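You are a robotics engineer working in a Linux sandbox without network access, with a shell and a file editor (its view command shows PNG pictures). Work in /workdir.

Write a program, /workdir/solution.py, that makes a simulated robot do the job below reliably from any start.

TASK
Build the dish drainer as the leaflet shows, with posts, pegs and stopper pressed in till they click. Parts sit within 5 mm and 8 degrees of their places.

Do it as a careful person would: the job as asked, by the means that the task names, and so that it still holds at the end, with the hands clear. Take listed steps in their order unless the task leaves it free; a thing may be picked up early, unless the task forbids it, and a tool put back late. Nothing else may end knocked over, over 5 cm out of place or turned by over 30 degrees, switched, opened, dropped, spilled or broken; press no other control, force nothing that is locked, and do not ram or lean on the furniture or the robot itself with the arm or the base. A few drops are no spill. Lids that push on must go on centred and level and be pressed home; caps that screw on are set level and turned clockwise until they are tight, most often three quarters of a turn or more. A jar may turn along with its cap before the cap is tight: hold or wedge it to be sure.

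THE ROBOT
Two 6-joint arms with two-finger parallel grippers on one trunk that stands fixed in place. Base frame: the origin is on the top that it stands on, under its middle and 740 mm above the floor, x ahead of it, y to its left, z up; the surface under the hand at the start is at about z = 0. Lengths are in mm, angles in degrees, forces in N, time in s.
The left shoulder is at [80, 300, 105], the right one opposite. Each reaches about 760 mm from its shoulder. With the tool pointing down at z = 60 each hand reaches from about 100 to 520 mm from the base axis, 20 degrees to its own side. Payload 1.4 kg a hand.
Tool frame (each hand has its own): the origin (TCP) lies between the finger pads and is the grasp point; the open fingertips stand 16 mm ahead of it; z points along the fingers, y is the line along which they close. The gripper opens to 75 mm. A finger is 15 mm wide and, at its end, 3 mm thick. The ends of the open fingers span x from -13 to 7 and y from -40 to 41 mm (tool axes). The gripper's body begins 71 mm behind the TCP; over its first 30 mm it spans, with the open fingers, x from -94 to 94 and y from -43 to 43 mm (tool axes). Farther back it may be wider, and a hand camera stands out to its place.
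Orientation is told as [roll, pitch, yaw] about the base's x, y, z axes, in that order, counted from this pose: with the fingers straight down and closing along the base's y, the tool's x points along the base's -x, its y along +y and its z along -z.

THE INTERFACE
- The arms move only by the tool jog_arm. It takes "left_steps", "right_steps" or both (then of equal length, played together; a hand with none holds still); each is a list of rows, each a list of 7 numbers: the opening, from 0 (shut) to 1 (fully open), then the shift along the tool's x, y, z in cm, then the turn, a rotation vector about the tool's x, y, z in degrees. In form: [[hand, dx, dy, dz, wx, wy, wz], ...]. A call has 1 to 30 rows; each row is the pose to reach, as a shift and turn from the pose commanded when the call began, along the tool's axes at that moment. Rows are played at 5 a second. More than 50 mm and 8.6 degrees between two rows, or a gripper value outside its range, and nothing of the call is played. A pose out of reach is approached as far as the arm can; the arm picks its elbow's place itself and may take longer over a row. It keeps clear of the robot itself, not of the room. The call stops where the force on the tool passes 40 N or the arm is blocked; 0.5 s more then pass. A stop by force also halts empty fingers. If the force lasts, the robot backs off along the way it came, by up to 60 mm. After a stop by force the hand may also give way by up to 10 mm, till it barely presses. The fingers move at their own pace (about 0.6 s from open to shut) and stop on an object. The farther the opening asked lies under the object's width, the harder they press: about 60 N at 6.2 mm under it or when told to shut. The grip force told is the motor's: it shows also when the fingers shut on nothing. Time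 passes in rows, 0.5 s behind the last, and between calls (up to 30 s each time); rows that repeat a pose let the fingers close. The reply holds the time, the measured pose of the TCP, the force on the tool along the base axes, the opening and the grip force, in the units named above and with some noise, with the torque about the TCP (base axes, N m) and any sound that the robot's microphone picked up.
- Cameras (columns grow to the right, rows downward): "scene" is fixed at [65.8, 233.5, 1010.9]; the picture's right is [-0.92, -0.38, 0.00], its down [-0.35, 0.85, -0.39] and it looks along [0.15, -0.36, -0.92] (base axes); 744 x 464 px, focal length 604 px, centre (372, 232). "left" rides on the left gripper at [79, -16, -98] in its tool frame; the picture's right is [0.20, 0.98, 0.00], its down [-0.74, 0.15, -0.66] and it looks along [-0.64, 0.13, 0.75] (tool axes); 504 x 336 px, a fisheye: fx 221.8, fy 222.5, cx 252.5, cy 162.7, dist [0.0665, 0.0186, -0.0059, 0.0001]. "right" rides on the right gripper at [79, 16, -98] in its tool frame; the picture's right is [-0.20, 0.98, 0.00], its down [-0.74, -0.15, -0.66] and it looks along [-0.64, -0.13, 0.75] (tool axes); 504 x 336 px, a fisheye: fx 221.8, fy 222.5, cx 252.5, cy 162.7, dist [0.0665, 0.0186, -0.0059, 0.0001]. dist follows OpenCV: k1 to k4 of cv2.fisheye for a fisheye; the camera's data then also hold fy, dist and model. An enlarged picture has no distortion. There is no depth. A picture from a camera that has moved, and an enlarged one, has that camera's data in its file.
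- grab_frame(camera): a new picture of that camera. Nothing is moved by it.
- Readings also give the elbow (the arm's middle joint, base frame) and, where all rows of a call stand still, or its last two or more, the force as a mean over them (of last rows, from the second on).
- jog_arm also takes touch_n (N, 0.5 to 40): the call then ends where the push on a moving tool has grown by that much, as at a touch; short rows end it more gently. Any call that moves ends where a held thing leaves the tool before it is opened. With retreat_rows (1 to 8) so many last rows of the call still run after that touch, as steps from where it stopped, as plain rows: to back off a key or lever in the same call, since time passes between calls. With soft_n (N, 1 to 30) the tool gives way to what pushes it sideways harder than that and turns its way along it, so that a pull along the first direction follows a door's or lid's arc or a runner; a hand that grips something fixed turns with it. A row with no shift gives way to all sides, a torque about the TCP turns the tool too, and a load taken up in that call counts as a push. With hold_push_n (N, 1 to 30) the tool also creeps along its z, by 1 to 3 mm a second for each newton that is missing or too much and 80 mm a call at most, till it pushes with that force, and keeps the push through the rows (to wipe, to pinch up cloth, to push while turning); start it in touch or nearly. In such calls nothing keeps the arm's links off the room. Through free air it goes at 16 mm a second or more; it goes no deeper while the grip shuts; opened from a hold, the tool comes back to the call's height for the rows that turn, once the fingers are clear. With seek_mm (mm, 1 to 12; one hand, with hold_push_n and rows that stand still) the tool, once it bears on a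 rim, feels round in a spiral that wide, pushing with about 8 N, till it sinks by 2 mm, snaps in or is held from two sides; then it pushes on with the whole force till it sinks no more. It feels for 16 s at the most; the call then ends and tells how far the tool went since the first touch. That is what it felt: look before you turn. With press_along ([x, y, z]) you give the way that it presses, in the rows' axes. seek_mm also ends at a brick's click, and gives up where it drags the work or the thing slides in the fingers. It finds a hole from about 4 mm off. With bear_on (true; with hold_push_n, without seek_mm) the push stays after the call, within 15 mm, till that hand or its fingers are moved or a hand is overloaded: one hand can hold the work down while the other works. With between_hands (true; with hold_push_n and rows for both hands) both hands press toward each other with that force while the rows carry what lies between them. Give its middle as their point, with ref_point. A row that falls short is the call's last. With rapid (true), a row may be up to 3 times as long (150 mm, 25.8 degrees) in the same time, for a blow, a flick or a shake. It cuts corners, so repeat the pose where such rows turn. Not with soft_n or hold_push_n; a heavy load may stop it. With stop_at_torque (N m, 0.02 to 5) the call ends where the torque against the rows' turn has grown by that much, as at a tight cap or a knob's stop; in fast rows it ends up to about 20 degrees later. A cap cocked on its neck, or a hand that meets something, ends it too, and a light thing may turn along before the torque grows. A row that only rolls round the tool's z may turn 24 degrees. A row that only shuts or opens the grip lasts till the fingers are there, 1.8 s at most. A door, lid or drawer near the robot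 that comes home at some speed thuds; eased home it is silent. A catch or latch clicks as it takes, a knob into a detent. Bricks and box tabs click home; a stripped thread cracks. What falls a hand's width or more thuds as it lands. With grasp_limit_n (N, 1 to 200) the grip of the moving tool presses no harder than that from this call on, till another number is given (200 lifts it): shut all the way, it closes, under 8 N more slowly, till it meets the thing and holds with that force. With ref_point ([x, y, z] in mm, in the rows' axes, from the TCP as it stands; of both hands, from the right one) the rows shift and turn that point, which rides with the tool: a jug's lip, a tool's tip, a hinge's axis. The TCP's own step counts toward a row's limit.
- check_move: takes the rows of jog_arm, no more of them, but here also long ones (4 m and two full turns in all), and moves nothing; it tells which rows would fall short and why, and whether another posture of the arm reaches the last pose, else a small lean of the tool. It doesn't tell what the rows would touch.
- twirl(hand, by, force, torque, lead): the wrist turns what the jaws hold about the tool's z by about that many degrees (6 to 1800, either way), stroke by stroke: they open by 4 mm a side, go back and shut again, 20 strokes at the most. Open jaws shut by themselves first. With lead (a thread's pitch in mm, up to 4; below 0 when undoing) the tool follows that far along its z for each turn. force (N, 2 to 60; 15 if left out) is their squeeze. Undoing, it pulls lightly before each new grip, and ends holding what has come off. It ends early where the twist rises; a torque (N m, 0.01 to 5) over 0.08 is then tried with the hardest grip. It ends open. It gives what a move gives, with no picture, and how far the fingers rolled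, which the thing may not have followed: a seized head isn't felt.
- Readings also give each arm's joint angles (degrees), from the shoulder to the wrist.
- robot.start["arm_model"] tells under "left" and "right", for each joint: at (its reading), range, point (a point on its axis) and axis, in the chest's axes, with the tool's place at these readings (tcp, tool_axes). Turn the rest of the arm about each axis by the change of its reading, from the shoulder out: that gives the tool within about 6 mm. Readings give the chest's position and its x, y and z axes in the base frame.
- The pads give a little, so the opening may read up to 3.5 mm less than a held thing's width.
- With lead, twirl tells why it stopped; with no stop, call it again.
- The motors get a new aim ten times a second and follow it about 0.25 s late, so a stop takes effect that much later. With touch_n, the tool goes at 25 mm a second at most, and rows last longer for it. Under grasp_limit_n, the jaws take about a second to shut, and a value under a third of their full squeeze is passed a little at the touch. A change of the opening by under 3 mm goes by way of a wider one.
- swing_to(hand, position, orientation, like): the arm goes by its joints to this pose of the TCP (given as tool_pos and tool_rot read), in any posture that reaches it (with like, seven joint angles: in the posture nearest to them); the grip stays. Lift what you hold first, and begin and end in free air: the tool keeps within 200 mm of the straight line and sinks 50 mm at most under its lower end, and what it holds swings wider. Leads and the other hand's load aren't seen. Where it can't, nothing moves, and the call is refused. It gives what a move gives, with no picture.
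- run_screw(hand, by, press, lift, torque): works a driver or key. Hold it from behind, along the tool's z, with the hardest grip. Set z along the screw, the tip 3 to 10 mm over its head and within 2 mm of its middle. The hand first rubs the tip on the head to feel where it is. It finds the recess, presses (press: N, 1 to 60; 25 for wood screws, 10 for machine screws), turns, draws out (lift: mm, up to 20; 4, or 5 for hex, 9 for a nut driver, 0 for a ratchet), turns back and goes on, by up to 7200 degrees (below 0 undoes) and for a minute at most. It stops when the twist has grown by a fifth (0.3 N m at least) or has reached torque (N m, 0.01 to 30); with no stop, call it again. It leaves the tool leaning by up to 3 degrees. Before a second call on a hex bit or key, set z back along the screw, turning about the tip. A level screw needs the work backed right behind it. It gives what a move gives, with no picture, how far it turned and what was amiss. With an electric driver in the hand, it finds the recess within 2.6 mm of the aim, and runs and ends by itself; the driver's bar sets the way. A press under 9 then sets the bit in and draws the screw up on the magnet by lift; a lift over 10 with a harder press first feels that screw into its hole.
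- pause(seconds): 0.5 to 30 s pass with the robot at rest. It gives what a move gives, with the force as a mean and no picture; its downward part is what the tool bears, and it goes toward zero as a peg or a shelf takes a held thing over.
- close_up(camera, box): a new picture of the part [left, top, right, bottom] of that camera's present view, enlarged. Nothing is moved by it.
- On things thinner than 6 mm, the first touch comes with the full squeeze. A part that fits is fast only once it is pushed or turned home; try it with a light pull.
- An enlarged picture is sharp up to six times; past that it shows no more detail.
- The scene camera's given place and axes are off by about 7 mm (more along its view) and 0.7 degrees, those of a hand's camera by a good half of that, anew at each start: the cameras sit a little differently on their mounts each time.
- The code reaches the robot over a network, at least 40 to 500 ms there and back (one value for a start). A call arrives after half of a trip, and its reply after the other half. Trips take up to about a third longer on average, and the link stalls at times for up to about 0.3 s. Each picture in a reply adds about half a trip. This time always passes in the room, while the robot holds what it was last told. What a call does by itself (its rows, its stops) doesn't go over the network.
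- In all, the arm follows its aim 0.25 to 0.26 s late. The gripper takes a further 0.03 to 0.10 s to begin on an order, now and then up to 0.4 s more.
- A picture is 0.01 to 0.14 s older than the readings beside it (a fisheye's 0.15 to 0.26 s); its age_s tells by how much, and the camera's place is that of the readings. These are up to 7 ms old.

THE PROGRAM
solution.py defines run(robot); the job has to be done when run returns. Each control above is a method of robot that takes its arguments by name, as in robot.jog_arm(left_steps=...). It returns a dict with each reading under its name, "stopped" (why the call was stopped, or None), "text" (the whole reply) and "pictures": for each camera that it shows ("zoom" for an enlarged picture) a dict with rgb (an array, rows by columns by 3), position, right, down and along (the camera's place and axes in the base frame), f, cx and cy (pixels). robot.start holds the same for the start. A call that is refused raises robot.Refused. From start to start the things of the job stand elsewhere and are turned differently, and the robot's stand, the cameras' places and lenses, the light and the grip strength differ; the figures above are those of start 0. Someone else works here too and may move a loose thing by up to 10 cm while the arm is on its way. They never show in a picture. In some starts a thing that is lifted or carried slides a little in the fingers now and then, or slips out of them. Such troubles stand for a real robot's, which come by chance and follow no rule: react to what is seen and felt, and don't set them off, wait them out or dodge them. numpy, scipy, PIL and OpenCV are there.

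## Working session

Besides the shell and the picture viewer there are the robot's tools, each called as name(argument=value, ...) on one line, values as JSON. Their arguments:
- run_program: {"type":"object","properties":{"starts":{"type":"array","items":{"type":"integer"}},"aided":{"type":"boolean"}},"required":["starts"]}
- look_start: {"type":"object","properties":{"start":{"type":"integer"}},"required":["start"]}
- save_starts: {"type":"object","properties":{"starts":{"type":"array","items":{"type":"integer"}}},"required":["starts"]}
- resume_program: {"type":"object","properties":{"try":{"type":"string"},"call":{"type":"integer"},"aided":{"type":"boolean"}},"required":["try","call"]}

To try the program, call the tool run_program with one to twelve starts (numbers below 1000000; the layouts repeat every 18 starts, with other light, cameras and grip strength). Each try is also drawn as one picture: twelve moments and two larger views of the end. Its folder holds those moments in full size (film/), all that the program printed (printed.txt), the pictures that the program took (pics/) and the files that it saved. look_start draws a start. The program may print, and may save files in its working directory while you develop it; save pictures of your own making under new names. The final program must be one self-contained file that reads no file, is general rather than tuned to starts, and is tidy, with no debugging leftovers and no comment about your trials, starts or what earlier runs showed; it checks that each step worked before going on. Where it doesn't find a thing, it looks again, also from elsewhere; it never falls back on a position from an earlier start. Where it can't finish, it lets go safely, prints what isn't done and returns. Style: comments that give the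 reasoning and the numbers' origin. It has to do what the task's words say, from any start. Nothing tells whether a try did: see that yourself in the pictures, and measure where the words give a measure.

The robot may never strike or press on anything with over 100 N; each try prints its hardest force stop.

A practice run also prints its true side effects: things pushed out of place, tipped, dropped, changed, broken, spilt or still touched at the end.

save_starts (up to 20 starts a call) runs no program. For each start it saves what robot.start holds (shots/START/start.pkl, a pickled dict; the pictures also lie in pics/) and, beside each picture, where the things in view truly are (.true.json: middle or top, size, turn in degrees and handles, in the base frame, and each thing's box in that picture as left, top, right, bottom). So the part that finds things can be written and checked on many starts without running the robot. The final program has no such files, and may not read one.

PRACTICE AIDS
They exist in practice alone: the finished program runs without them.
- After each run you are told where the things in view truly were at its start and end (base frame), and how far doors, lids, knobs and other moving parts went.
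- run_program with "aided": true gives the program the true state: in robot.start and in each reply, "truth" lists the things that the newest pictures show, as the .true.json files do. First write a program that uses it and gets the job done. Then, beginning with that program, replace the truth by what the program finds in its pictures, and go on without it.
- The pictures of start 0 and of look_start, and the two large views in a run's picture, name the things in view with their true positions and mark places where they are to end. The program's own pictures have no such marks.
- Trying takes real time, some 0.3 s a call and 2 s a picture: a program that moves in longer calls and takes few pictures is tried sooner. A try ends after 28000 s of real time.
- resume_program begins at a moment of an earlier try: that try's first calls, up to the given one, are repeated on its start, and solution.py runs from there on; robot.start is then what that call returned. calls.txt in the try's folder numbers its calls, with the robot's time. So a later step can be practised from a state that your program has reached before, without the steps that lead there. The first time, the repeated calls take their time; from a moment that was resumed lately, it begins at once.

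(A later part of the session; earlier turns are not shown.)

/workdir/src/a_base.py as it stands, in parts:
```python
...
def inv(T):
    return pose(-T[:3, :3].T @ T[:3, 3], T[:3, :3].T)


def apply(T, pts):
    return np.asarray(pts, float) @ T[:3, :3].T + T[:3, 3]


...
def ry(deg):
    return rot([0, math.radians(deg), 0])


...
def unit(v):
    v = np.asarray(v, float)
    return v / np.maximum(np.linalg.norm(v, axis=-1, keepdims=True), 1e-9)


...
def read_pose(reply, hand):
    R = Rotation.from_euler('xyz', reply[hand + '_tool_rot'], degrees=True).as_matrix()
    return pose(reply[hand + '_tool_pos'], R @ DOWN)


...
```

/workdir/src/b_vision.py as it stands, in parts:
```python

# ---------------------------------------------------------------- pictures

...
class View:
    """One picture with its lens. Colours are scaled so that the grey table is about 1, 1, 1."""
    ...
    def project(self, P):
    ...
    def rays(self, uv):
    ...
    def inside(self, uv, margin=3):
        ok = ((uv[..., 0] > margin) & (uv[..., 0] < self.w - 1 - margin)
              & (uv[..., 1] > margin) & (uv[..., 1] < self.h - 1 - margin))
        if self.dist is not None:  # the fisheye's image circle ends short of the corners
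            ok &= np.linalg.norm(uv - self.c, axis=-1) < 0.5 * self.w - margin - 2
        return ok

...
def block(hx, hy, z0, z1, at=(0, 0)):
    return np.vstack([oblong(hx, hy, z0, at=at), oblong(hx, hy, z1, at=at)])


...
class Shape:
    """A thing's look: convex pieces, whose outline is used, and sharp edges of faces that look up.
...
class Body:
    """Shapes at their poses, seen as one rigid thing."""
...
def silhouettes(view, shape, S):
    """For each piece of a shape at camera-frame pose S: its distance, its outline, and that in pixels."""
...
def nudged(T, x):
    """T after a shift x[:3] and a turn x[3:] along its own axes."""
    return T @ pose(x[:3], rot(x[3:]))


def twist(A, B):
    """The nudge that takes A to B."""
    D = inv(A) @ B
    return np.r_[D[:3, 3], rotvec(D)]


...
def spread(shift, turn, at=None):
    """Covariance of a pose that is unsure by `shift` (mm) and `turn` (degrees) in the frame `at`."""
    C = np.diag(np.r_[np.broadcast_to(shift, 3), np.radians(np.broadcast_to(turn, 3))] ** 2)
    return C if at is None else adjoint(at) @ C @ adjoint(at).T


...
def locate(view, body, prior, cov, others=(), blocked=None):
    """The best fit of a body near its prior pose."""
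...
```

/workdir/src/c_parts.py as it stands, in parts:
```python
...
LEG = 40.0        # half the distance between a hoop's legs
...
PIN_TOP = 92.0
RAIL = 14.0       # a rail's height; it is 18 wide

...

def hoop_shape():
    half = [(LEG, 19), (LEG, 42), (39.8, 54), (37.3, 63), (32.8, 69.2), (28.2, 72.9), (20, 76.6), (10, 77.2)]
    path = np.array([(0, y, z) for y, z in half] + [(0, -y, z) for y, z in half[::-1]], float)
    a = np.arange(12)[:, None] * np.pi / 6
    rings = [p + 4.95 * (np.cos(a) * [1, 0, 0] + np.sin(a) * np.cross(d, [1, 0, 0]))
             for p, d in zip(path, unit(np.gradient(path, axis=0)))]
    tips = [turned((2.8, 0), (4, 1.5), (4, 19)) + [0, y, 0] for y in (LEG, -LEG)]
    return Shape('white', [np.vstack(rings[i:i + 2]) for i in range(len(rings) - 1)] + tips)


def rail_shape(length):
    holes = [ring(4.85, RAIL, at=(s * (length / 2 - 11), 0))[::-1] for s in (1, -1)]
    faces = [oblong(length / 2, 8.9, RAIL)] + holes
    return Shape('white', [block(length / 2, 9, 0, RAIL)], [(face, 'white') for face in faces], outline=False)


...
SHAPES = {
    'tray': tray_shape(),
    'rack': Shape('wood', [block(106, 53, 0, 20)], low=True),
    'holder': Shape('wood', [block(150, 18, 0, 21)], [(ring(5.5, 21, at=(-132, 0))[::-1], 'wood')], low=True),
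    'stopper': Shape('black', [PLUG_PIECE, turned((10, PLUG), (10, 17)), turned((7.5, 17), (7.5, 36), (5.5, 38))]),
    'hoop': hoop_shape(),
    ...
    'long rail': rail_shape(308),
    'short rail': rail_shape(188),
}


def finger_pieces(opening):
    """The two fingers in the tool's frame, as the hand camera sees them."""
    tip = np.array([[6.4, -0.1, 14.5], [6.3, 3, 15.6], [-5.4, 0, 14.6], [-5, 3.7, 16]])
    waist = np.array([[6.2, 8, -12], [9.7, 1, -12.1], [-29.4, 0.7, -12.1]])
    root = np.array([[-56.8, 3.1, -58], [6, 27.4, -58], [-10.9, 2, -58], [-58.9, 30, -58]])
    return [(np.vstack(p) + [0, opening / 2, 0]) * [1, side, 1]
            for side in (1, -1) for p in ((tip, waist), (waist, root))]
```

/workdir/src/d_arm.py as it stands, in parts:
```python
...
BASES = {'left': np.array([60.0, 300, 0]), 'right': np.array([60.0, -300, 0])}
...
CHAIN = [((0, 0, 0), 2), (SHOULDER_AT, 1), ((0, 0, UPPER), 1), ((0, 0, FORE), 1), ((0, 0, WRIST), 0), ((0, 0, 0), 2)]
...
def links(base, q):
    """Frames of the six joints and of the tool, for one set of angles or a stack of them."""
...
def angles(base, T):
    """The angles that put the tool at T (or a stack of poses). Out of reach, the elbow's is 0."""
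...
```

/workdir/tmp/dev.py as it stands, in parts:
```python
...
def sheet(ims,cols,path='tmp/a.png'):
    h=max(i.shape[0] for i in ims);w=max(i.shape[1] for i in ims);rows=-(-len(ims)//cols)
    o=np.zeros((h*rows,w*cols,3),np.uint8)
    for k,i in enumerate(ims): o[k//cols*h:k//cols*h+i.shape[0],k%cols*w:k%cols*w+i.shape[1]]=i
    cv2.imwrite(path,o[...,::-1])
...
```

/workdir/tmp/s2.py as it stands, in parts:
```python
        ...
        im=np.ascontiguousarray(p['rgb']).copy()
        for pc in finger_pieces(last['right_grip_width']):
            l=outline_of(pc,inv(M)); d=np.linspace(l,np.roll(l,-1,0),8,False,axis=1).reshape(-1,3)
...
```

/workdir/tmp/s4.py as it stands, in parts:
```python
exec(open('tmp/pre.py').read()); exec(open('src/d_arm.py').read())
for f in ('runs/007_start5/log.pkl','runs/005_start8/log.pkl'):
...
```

View /workdir/tmp/a.png

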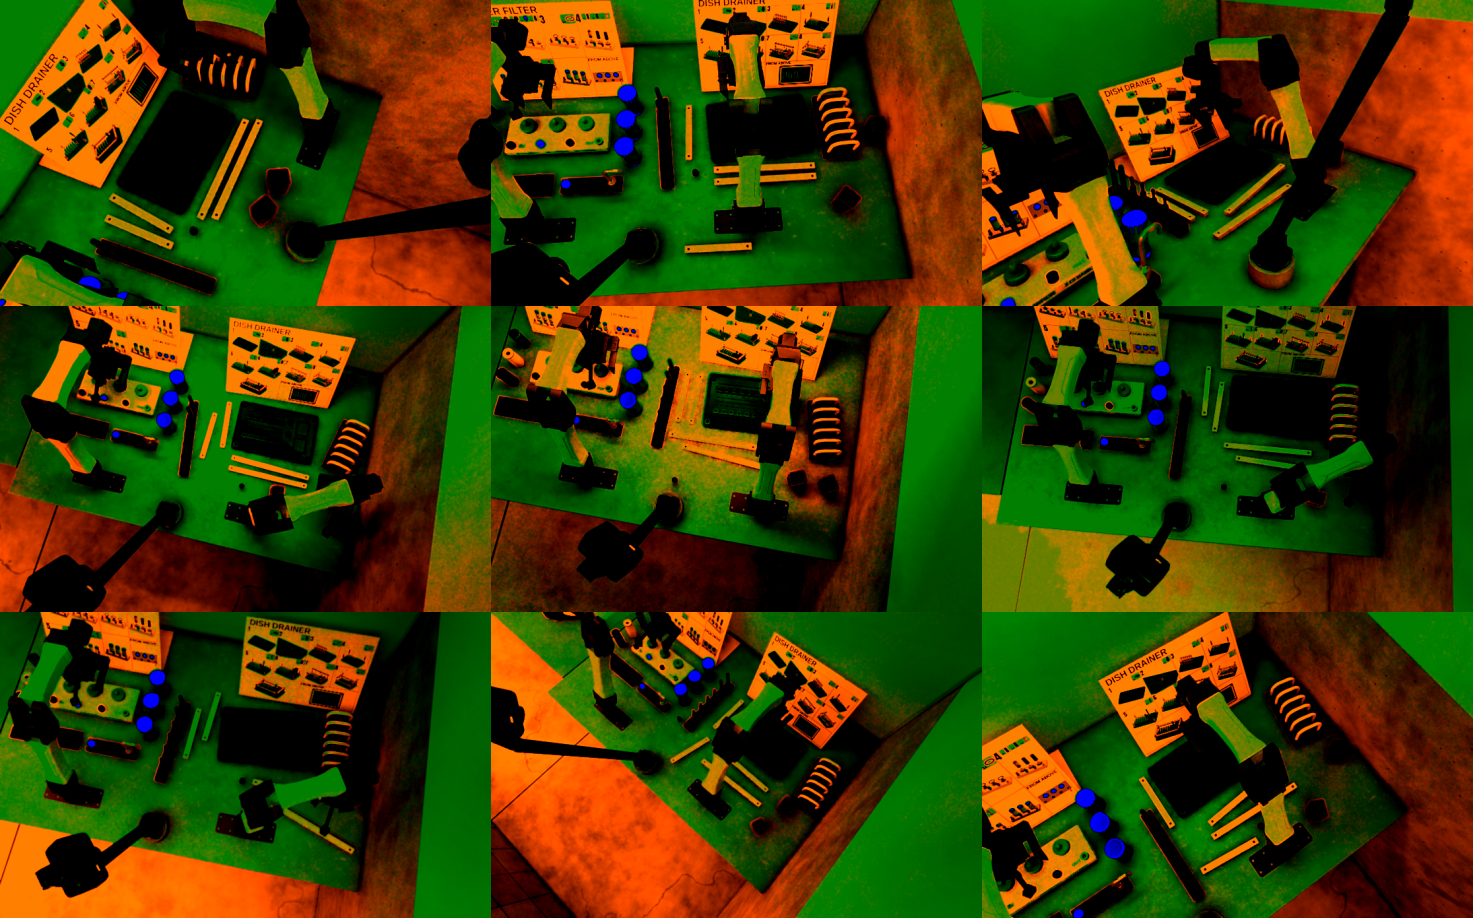

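```bash
cd /workdir; python3 - <<'E'
s=open('src/c_parts.py').read()
s=s.replace('''def hoop_shape():
    half = [(LEG, 19), (LEG, 42), (39.8, 54), (37.3, 63), (32.8, 69.2), (28.2, 72.9), (20, 76.6), (10, 77.2)]
    path = np.array([(0, y, z) for y, z in half] + [(0, -y, z) for y, z in half[::-1]], float)
''','''def arch(*half):
    """A hoop's centre line from its one half, given as (y, z) pairs."""
    return np.array([(0, y, z) for y, z in half] + [(0, -y, z) for y, z in half[::-1]], float)


def hoop_shape():
    path = arch((LEG, 19), (LEG, 42), (39.8, 54), (37.3, 63), (32.8, 69.2), (28.2, 72.9), (20, 76.6), (10, 77.2))
''')
s=s.replace('''    'short rail': rail_shape(188),
}
''','''    'short rail': rail_shape(188),
    'leaflet': Shape('paper', [block(0.5, 210, 0, 297) @ ry(LEAFLET_LEAN).T], low=True),  # A3
}
''')
s=s.replace('''RAIL = 14.0 ''','''LEAFLET_LEAN = 30.0
RAIL = 14.0 ''')
s+='''

# For keeping clear of them, things are sets of rounded boxes: (pose, half sizes, radius).

def slab(centre, half, r=0.0, R=None):
    return pose(centre, R), np.array(half, float) - r, r


def rod(a, b, r):
    a, b = np.array(a, float), np.array(b, float)
    z = unit(b - a)
    x = unit(np.cross(z, [0.3, 0.9, 0.1]))
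    return slab((a + b) / 2, [r, r, r + np.linalg.norm(b - a) / 2], r, np.stack([x, np.cross(z, x), z], 1))


def rods(path, r):
    return [rod(a, b, r) for a, b in zip(path, path[1:])]


SOLIDS = {
    'tray': [slab((0, 0, 10.5), (160, 100, 10.5), 3)],
    'rack': [slab((0, 0, 10), (106, 53, 10))],
    'holder': [slab((0, 0, 10.5), (150, 18, 10.5))],
    'stopper': [rod((0, 0, 8), (0, 0, 30), 8)],
    'hoop': rods(arch((LEG, 5), (LEG, 57), (33, 70), (20, 77)), 5),
    'post': [rod((0, 0, 8), (0, 0, 48), 8), rod((0, 0, 54), (0, 0, 81), 4)],
    'peg': [rod((0, 0, 8), (0, 0, 98), 8)],
    'cup': [slab((s * 21.5, 0, 40), (1.5, 27, 40), 1.5) for s in (1, -1)]
           + [slab((0, s * 25.5, 40), (23, 1.5, 40), 1.5) for s in (1, -1)],
    'long rail': [slab((0, 0, 7), (154, 9, 7), 3)],
    'short rail': [slab((0, 0, 7), (94, 9, 7), 3)],
    'leaflet': [slab(ry(LEAFLET_LEAN) @ [20, 0, 150], (22, 212, 150), 0, ry(LEAFLET_LEAN))],
}
'''
open('src/c_parts.py','w').write(s)
s=open('src/d_arm.py').read()
s+='''

def finger_balls(opening):
    """The fingers as balls (x, y, z, radius) in the tool's frame; they slant back and thicken upward."""
    balls = []
    for z in (14, 9, 3, -4, -12, -21, -32, -44, -57):
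        back, front, thick = (np.interp(z, (-58, -12, 16), v) for v in ((-59, -29, -5), (6, 10, 6), (29, 8, 3.5)))
        r = thick / 2
        for x in np.linspace(back + r, front - r, max(int((front - back) / max(1.3 * thick, 5)), 2) + 1):
            balls += [(x, side * (opening / 2 + r), z, r) for side in (1, -1)]
    return np.array(balls)


def palm_balls(opening, side):
    """The gripper's body with its slides, the stick and the camera, and the motor behind them."""
    wide = max(43.0, opening / 2 + 42) - 14
    return np.array([(x, y, -84, 18) for x in (-76, -44, -10) for y in np.linspace(-wide, wide, 5)]
                    + [(x, -side * 16, -108, 15) for x in (10, 35, 60)] + [(84, -side * 16, -102, 24)]
                    + [(-44, 0, z, 38) for z in (-118, -155)])


# Balls along the links, each in the frame of the joint that carries it.
LINK_BALLS = {1: [(0, 0, z, 42) for z in (40, 85, 130, 175, 220)],
              2: [(0, 0, 0, 52), (-45, 0, 45, 50)] + [(-50 + 10 * k, 0, 95 + 38 * k, 40) for k in range(4)],
              3: [(0, 0, 0, 44), (-45, 0, 25, 35), (-40, 0, 74, 38), (-72, 0, 74, 34)]}


def carried(T, balls):
    """Balls given in the frame T, or in each of a stack of frames."""
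    balls = np.asarray(balls, float)
    centres = balls[:, :3] @ np.swapaxes(T[..., :3, :3], -1, -2) + T[..., None, :3, 3]
    return np.concatenate([centres, np.broadcast_to(balls[:, 3:], centres.shape[:-1] + (1,))], -1)


def part_balls(kind):
    balls = []
    for T, half, r in SOLIDS[kind]:
        axes = [np.linspace(-h, h, int(2 * h / max(2 * r, 20)) + 2) if h > 0 else [0] for h in half]
        balls += [(*p, r) for p in apply(T, np.stack(np.meshgrid(*axes), -1).reshape(-1, 3))]
    return np.array(balls)


# The arms' feet with their plates, and the mast between them.
FEET = {name: [slab(b + [0, 0, 3], (36, 100, 3)), slab(b + [0, 0, 35], (40, 40, 35), 10),
               rod(b + [0, 0, 70], b + [0, 0, 100], 52)] for name, b in BASES.items()}
MAST = [slab((0, 0, 0), (52, 52, 85), 50), rod((0, 0, 60), (-60, 0, 760), 24)]
'''
open('src/d_arm.py','w').write(s)
E
cat > src/e_world.py <<'E'


# ---------------------------------------------------------------- what is known
# The joints' readings are off by degrees and the cameras by millimetres, while the holes leave
# about 2 mm. So one Kalman filter holds all unknowns (each arm's errors, the cameras' mounts,
# every thing's pose), and each picture corrects them together.

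class Belief:
    def __init__(self):
        self.x, self.P = np.zeros(0), np.zeros((0, 0))

    def add(self, cov, mean=0.0):
        """New unknowns; returns their indices."""
        own = len(self.x) + np.arange(len(cov))
        self.x, self.P = np.r_[self.x, mean + np.zeros(len(cov))], block_diag(self.P, cov)
        return own

    def fade(self, own, keep, cov):
        """Keeps a share of what is known about these unknowns and adds doubt."""
        self.x[own] *= keep
        self.P[own] *= np.reshape(keep, (-1, 1))
        self.P[:, own] *= keep
        self.P[np.ix_(own, own)] += cov

    def slope(self, model, used, x):
        """The pose that `model` gives for x, and how it moves with each of the unknowns used."""
        T, J = model(x), np.zeros((6, len(x)))
        for i in used:
            y = x.copy()
            y[i] += 1e-5
            J[:, i] = twist(T, model(y)) / 1e-5
        return T, J

    def update(self, model, used, fit):
        """Takes in a fit of the pose that `model` predicts; iterated, as first guesses are far off."""
        # Lens and shape models are good to about 0.15 mm and 0.05 degrees, however many edges match.
        thin = np.linalg.inv(np.eye(6) + fit.info @ spread(0.15, 0.05))
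        info, pull, x = thin @ fit.info, thin @ fit.pull, self.x
        for _ in range(4):
            T, J = self.slope(model, used, x)
            gain = self.P @ J.T @ np.linalg.inv(np.eye(6) + info @ J @ self.P @ J.T)
            last, x = x, self.x + gain @ (pull - info @ (twist(fit.T, T) + J @ (self.x - x)))
            if np.abs(J @ (x - last) * [1, 1, 1, 200, 200, 200]).max() < 1.0:
                break
        P = self.P - gain @ info @ J @ self.P
        self.x, self.P = x, (P + P.T) / 2


class Thing:
    """Sits at `local` in its parent's frame (the base frame without one), nudged by six unknowns."""

    def __init__(self, belief, kind, parent, local, cov):
        self.belief, self.kind, self.shape = belief, kind, SHAPES.get(kind)
        self.own = belief.add(cov)
        self.parent, self.local = parent, local

    def put(self, parent, local, cov):
        self.parent, self.local = parent, local
        self.belief.fade(self.own, 0.0, cov)

    def loosen(self, cov):
        self.belief.fade(self.own, 1.0, cov)

    def relative(self, x=None):
        return nudged(self.local, (self.belief.x if x is None else x)[self.own])

    def pose(self, x=None):
        return self.relative(x) if self.parent is None else self.parent.pose(x) @ self.relative(x)

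    def unknowns(self):
        return self.own if self.parent is None else np.r_[self.own, self.parent.unknowns()]


class Arm:
    """An arm's readings and its errors. True angles = read angles + offset + sag + play + slack."""

    # Degrees, as hand pictures of the tray show them. Sag is per 100 mm of the hand's lever; play
    # counts against the last motion; slack is what is left over and changes with every move.
    OFFSET = [1.0, 1.0, 1.2, 2.0, 2.0, 2.0]
    SAG, SAG_DOUBT = [0, 0.05, 0.05, 0.8, 0.9, 0.2], [0.01, 0.15, 0.25, 0.4, 0.4, 0.3]
    PLAY, PLAY_DOUBT = [-0.13, 0, 0, -0.03, -0.08, -0.05], [0.06, 0.03, 0.03, 0.05, 0.05, 0.04]
    SLACK = [0.08, 0.04, 0.04, 0.07, 0.07, 0.09]

    def __init__(self, belief, name, start):
        self.belief, self.name, self.base = belief, name, BASES[name]
        self.side = np.sign(self.base[1])
        doubts = np.radians(self.OFFSET + self.SAG_DOUBT + self.PLAY_DOUBT + self.SLACK)
        self.own = belief.add(np.diag(doubts ** 2), np.radians([0] * 6 + self.SAG + self.PLAY + [0] * 6))
        self.way = np.zeros(6)  # -1 to 1: on which side each joint's play is taken up
        self.read = read_pose(start, name)
        self.q = angles(self.base, self.read)
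        self.lever = self.levers(self.q)
        self.opening = start[name + '_grip_width']
        mount = inv(self.read) @ View(start['pictures'][name]).given
        self.camera = Thing(belief, 'camera', self, mount, spread(3.0, 0.4))
        self.held = None

    def levers(self, q):
        frames = links(self.base, q)
        weight_at = frames[6][..., :3, 3] - 120 * frames[6][..., :3, 2]
        return np.stack([np.cross(F[..., :3, axis], weight_at - F[..., :3, 3])[..., 2]
                         for F, (_, axis) in zip(frames, CHAIN)], -1) / -100

    def error(self, lever, way, x=None):
        offset, sag, play, slack = (self.belief.x if x is None else x)[self.own].reshape(4, 6)
        return offset + sag * lever + play * way + slack

    def true_angles(self, x=None):
        return self.q + self.error(self.lever, self.way, x)

    def reading_for(self, q, way=0.0):
        """What the joints read when they truly stand at q."""
        return q - self.error(self.levers(q - self.belief.x[self.own[:6]]), way)

    def pose(self, x=None):
        return links(self.base, self.true_angles(x))[6]

    def unknowns(self):
        return self.own

    def pass_through(self, q):
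        travel = np.degrees(np.abs(q - self.q))
        self.way = np.clip(self.way + np.degrees(q - self.q) / 0.15, -1, 1)
        keep = np.exp(-travel / 3)
        self.belief.fade(self.own[18:], keep, np.diag(np.radians(self.SLACK) ** 2 * (1 - keep ** 2)))
        # The offsets themselves differ a little from posture to posture.
        self.belief.fade(self.own[:6], 1.0, np.diag(np.radians(0.06) ** 2 * travel / 60))
        self.q = q

    def absorb(self, read):
        self.read = read
        self.pass_through(angles(self.base, read))
        self.lever = self.levers(self.q)

    def balls(self, q, opening):
        """The hand's balls and the links' balls at true angles q."""
        frames = links(self.base, q)
        hand = carried(frames[6], np.vstack([finger_balls(opening), palm_balls(opening, self.side)]))
        return hand, np.concatenate([carried(frames[k], b) for k, b in LINK_BALLS.items()], -2)


class Shot:
    """A picture, its camera, and where the robot itself is in the way. Good until that camera moves."""

    def __init__(self, world, name, pic, whole=None):
        self.name, self.view = name, View(pic, whole and whole.view.gain)
        self.arm = world.arms.get(name)
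        self.camera = self.arm.camera if self.arm else world.scene
        self.aim = inv(whole.view.given) @ self.view.given if whole else np.eye(4)
        mask = np.zeros((self.view.h, self.view.w), np.uint8)
        back = inv(self.pose())
        for arm in world.arms.values():
            if arm is self.arm:
                fingers = Shape('black', finger_pieces(arm.opening) + [block(48, 75, -100, -62, at=(-42, 0))])
                for _, _, uv in silhouettes(self.view, fingers, back @ arm.pose()):
                    cv2.fillPoly(mask, [uv], 1, shift=4)
                    cv2.polylines(mask, [uv], True, 1, int(self.view.f[0] / 60), shift=4)
            else:
                balls = carried(back, np.vstack(arm.balls(arm.true_angles(), arm.opening)))
                balls = balls[balls[:, 2] > balls[:, 3]]
                radii = self.view.f[0] * (balls[:, 3] + 4) / balls[:, 2]
                for uv, r in zip(np.clip(self.view.project(balls[:, :3]), -4000, 4000), radii):
                    cv2.circle(mask, (int(uv[0]), int(uv[1])), int(r + 1), 1, -1)
        self.blocked = mask > 0

    def pose(self, x=None):
        return self.camera.pose(x) @ self.aim

    def pixels(self, points):
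        return self.view.project(apply(inv(self.pose()), points))

    def shows(self, points):
        """Which points lie in the picture, with no arm in front."""
        uv = self.pixels(points)
        ahead = apply(inv(self.pose()), points)[..., 2] > 10
        px = np.clip(uv, 0, [self.view.w - 1, self.view.h - 1]).astype(int)
        return ahead & self.view.inside(uv) & ~self.blocked[px[..., 1], px[..., 0]]

    def on_level(self, uv, z):
        """Where the rays through these pixels meet the height z."""
        C = self.pose()
        d = self.view.rays(uv) @ C[:3, :3].T
        return C[:3, 3] + d * ((z - C[2, 3]) / np.minimum(d[..., 2:], -0.05))


class World:
    def __init__(self, start):
        self.belief = Belief()
        self.arms = {name: Arm(self.belief, name, start) for name in BASES}
        self.scene = Thing(self.belief, 'camera', None, View(start['pictures']['scene']).given, spread((6, 6, 9), 0.7))
        self.things = []
        self.fixtures = {'mast': MAST}  # what else is in the way, as solids in the base frame

    def add(self, kind, parent, local, cov):
        self.things.append(Thing(self.belief, kind, parent, local, cov))
        return self.things[-1]

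    def all(self, kind):
        return [t for t in self.things if t.kind == kind]

    def absorb(self, reply):
        for name, arm in self.arms.items():
            arm.absorb(read_pose(reply, name))
            arm.opening = reply[name + '_grip_width']

    def hiding(self, shot, T, size, but=()):
        """Silhouettes of the things that may hide or border something of that size at camera-frame pose T."""
        back, layers = inv(shot.pose()), []
        for other in self.things:
            S = back @ other.pose()
            apart = math.acos(min(float(unit(S[:3, 3]) @ unit(T[:3, 3])), 1.0))
            reach = size / np.linalg.norm(T[:3, 3]) + extent(other.shape) / np.linalg.norm(S[:3, 3])
            if other not in but and other.kind != 'leaflet' and apart < reach:
                layers.append((other.shape.colour, silhouettes(shot.view, other.shape, S)))
        return layers

    def match(self, shot, thing, extra=0.0, along=()):
        """Fits a thing, and the things `along` with it, near where it is believed to be."""
        prior, J = self.belief.slope(*self.model(shot, thing), self.belief.x)
        body = Body(thing.shape, *[(t.shape, inv(thing.pose()) @ t.pose()) for t in along])
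        others = self.hiding(shot, prior, extent(thing.shape), [thing, *along])
        cov = J @ self.belief.P @ J.T + spread(0.2, 0.1) + extra
        return locate(shot.view, body, prior, cov, others, shot.blocked)

    @staticmethod
    def model(shot, thing):
        return (lambda x: inv(shot.pose(x)) @ thing.pose(x)), np.union1d(shot.camera.unknowns(), thing.unknowns())

    def accept(self, shot, thing, fit):
        self.belief.update(*self.model(shot, thing), fit)

    def calibrate(self, shot):
        """The fingers' outline tells how the camera sits on the hand."""
        arm = shot.arm
        prior, J = self.belief.slope(*self.model(shot, arm), self.belief.x)
        below = np.zeros_like(shot.blocked)
        below[int(0.68 * shot.view.h):] = True  # there the fingers merge with the gripper's body
        fit = locate(shot.view, Body(Shape('black', finger_pieces(arm.opening))), prior,
                     J @ self.belief.P @ J.T, (), below)
        if fit.share > 0.5:
            self.accept(shot, arm, fit)
        return fit


def extent(shape):
    return max(float(np.linalg.norm(piece, axis=1).max()) for piece in shape.pieces)
E
cat > tmp/pre.py <<'E'
import glob
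exec(''.join(open(f).read() for f in sorted(glob.glob('/workdir/src/*.py')))+open('/workdir/tmp/dev.py').read())
def truth(i):
    seen={}
    for c in ['scene','left','right']:
        for t in json.load(open(f'/workdir/shots/{i}/pics/000_{c}.true.json'))['things']: seen[(t['name'],tuple(t['centre']))]=t
    return list(seen.values())
def start(i): return pickle.load(open(f'/workdir/shots/{i}/start.pkl','rb'))
E
cat > tmp/s6.py <<'E'
exec(open('tmp/pre.py').read())
import time
cams=pickle.load(open('tmp/cams.pkl','rb')); ims=[]
for i in (0,3,5,6,11,14):
    s=start(i); w=World(s); w.scene.local=cams[i]
    sh=Shot(w,'scene',s['pictures']['scene']); im=np.ascontiguousarray(sh.view.rgb).copy()
    cv2.drawContours(im,cv2.findContours(sh.blocked.astype(np.uint8),cv2.RETR_LIST,cv2.CHAIN_APPROX_NONE)[0],-1,(255,0,0))
    for a,b in(((0,0,0),(0,0,700)),((0,0,60),(-60,0,760))):
        uv=sh.pixels(np.linspace(a,b,8))
        for p in uv: cv2.circle(im,tuple(p.astype(int)),3,(0,255,0) if b[0] else (255,255,0),-1)
    ims.append(im)
    for h in('left','right'):
        t=time.time(); sh=Shot(w,h,s['pictures'][h]); f=w.calibrate(sh); c=w.arms[h].camera
        print(i,h,round(f.share,2),f.count,w.belief.x[c.own]*[1,1,1,57,57,57],np.sqrt(np.diag(w.belief.P)[c.own])*[1,1,1,57,57,57],round(time.time()-t,2))
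sheet(ims,3)
E
python3 tmp/s6.py
```

```text
0 left 0.96 144 [-0.83 -0.64  2.1  -0.14  0.08  0.04] [0.68 0.35 0.27 0.17 0.26 0.12] 0.16
0 right 0.94 135 [ 2.07 -0.71 -2.6  -0.02 -0.07 -0.56] [0.81 0.4  0.34 0.2  0.3  0.15] 0.15
3 left 0.83 130 [-0.58  2.67 -2.78  0.15  0.02 -0.19] [0.72 0.39 0.3  0.18 0.27 0.12] 0.16
3 right 0.92 140 [-5.86  1.24  5.36  0.2  -0.23 -0.04] [0.73 0.36 0.27 0.17 0.29 0.13] 0.15
5 left 0.93 143 [ 1.94  2.59  0.23 -0.07  0.05  0.06] [0.74 0.36 0.26 0.17 0.28 0.13] 0.15
5 right 0.82 127 [1.47 2.25 1.   0.1  0.12 0.  ] [0.76 0.38 0.27 0.18 0.29 0.14] 0.15
6 left 0.95 143 [ 3.6   0.59 -1.14 -0.24  0.04  0.37] [0.79 0.38 0.29 0.18 0.3  0.15] 0.16
6 right 0.87 135 [-3.32  1.42  6.81 -0.24 -0.15 -0.56] [0.74 0.36 0.28 0.17 0.29 0.13] 0.16
11 left 0.97 141 [ 0.85 -1.11  6.27  0.13  0.11  0.39] [0.71 0.36 0.27 0.18 0.28 0.13] 0.15
11 right 0.8 121 [ 2.81  2.6  -5.38 -0.07  0.07 -0.09] [0.78 0.43 0.32 0.19 0.29 0.14] 0.16
14 left 0.91 138 [-4.21  1.37 -2.54 -0.09  0.01  0.54] [0.71 0.38 0.29 0.17 0.27 0.12] 0.14
14 right 0.85 135 [ 4.11  2.88  1.26  0.   -0.03 -0.2 ] [0.74 0.36 0.31 0.17 0.28 0.13] 0.15
```

View /workdir/tmp/a.png

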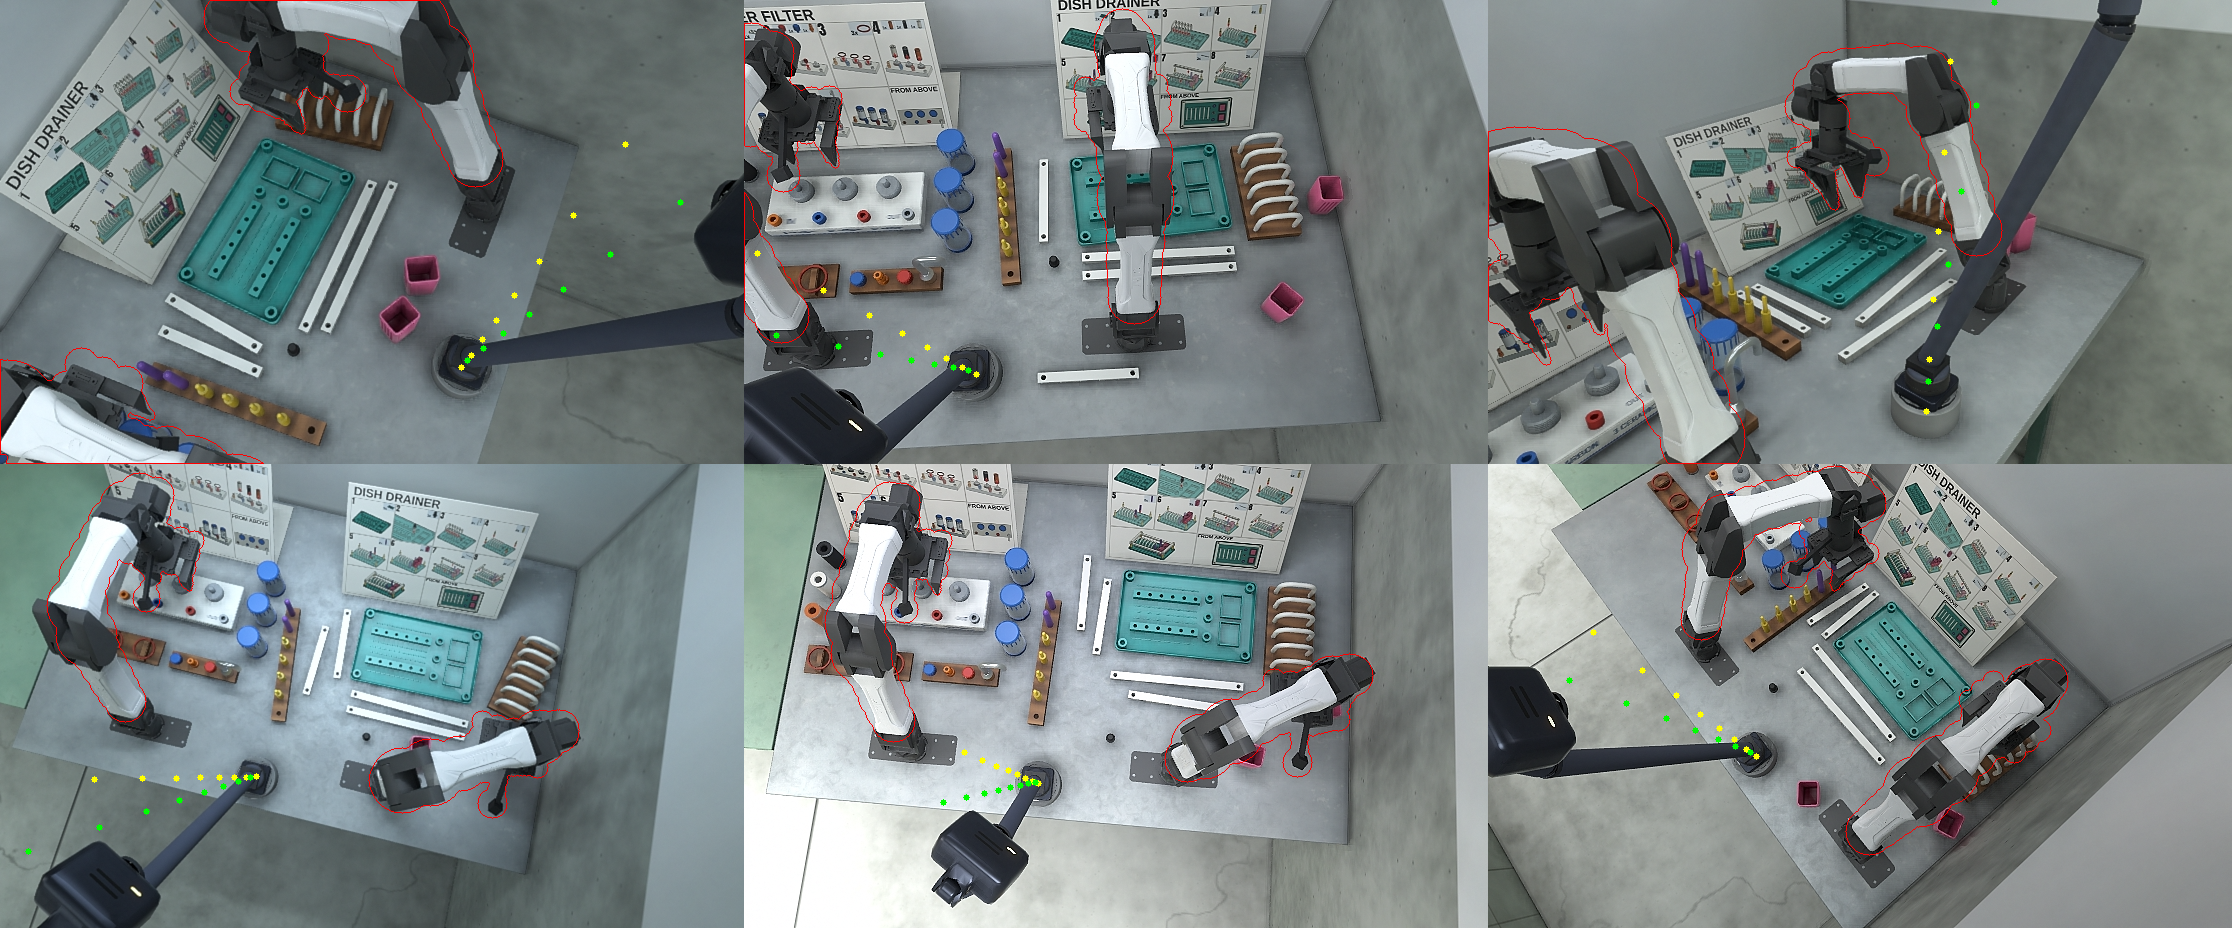

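```bash
cd /workdir; cat > tmp/s7.py <<'E'
exec(open('tmp/pre.py').read())
cams=pickle.load(open('tmp/cams.pkl','rb'))
def tri(obs):
    A=np.zeros((3,3));b=np.zeros(3)
    for i,uv in obs:
        v=View(start(i)['pictures']['scene']); d=cams[i][:3,:3]@v.rays(np.array(uv,float)); M=np.eye(3)-np.outer(d,d); A+=M; b+=M@cams[i][:3,3]
    return np.linalg.solve(A,b)
print(tri([(5,(630,20)),(0,(740,315))]))
print(tri([(11,(239,385)),(9,(180,370)),(13,(108,386)),(17,(80,212)),(4,(50,215)),(6,(100,420))]))
print(tri([(5,(443,365)),(0,(470,352)),(3,(222,368)),(14,(262,287))]))
E
python3 tmp/s7.py
```

```text
[-154.79    5.58  552.18]
[-121.46  -13.6   645.04]
[ 1.46 -4.73 87.2 ]
```

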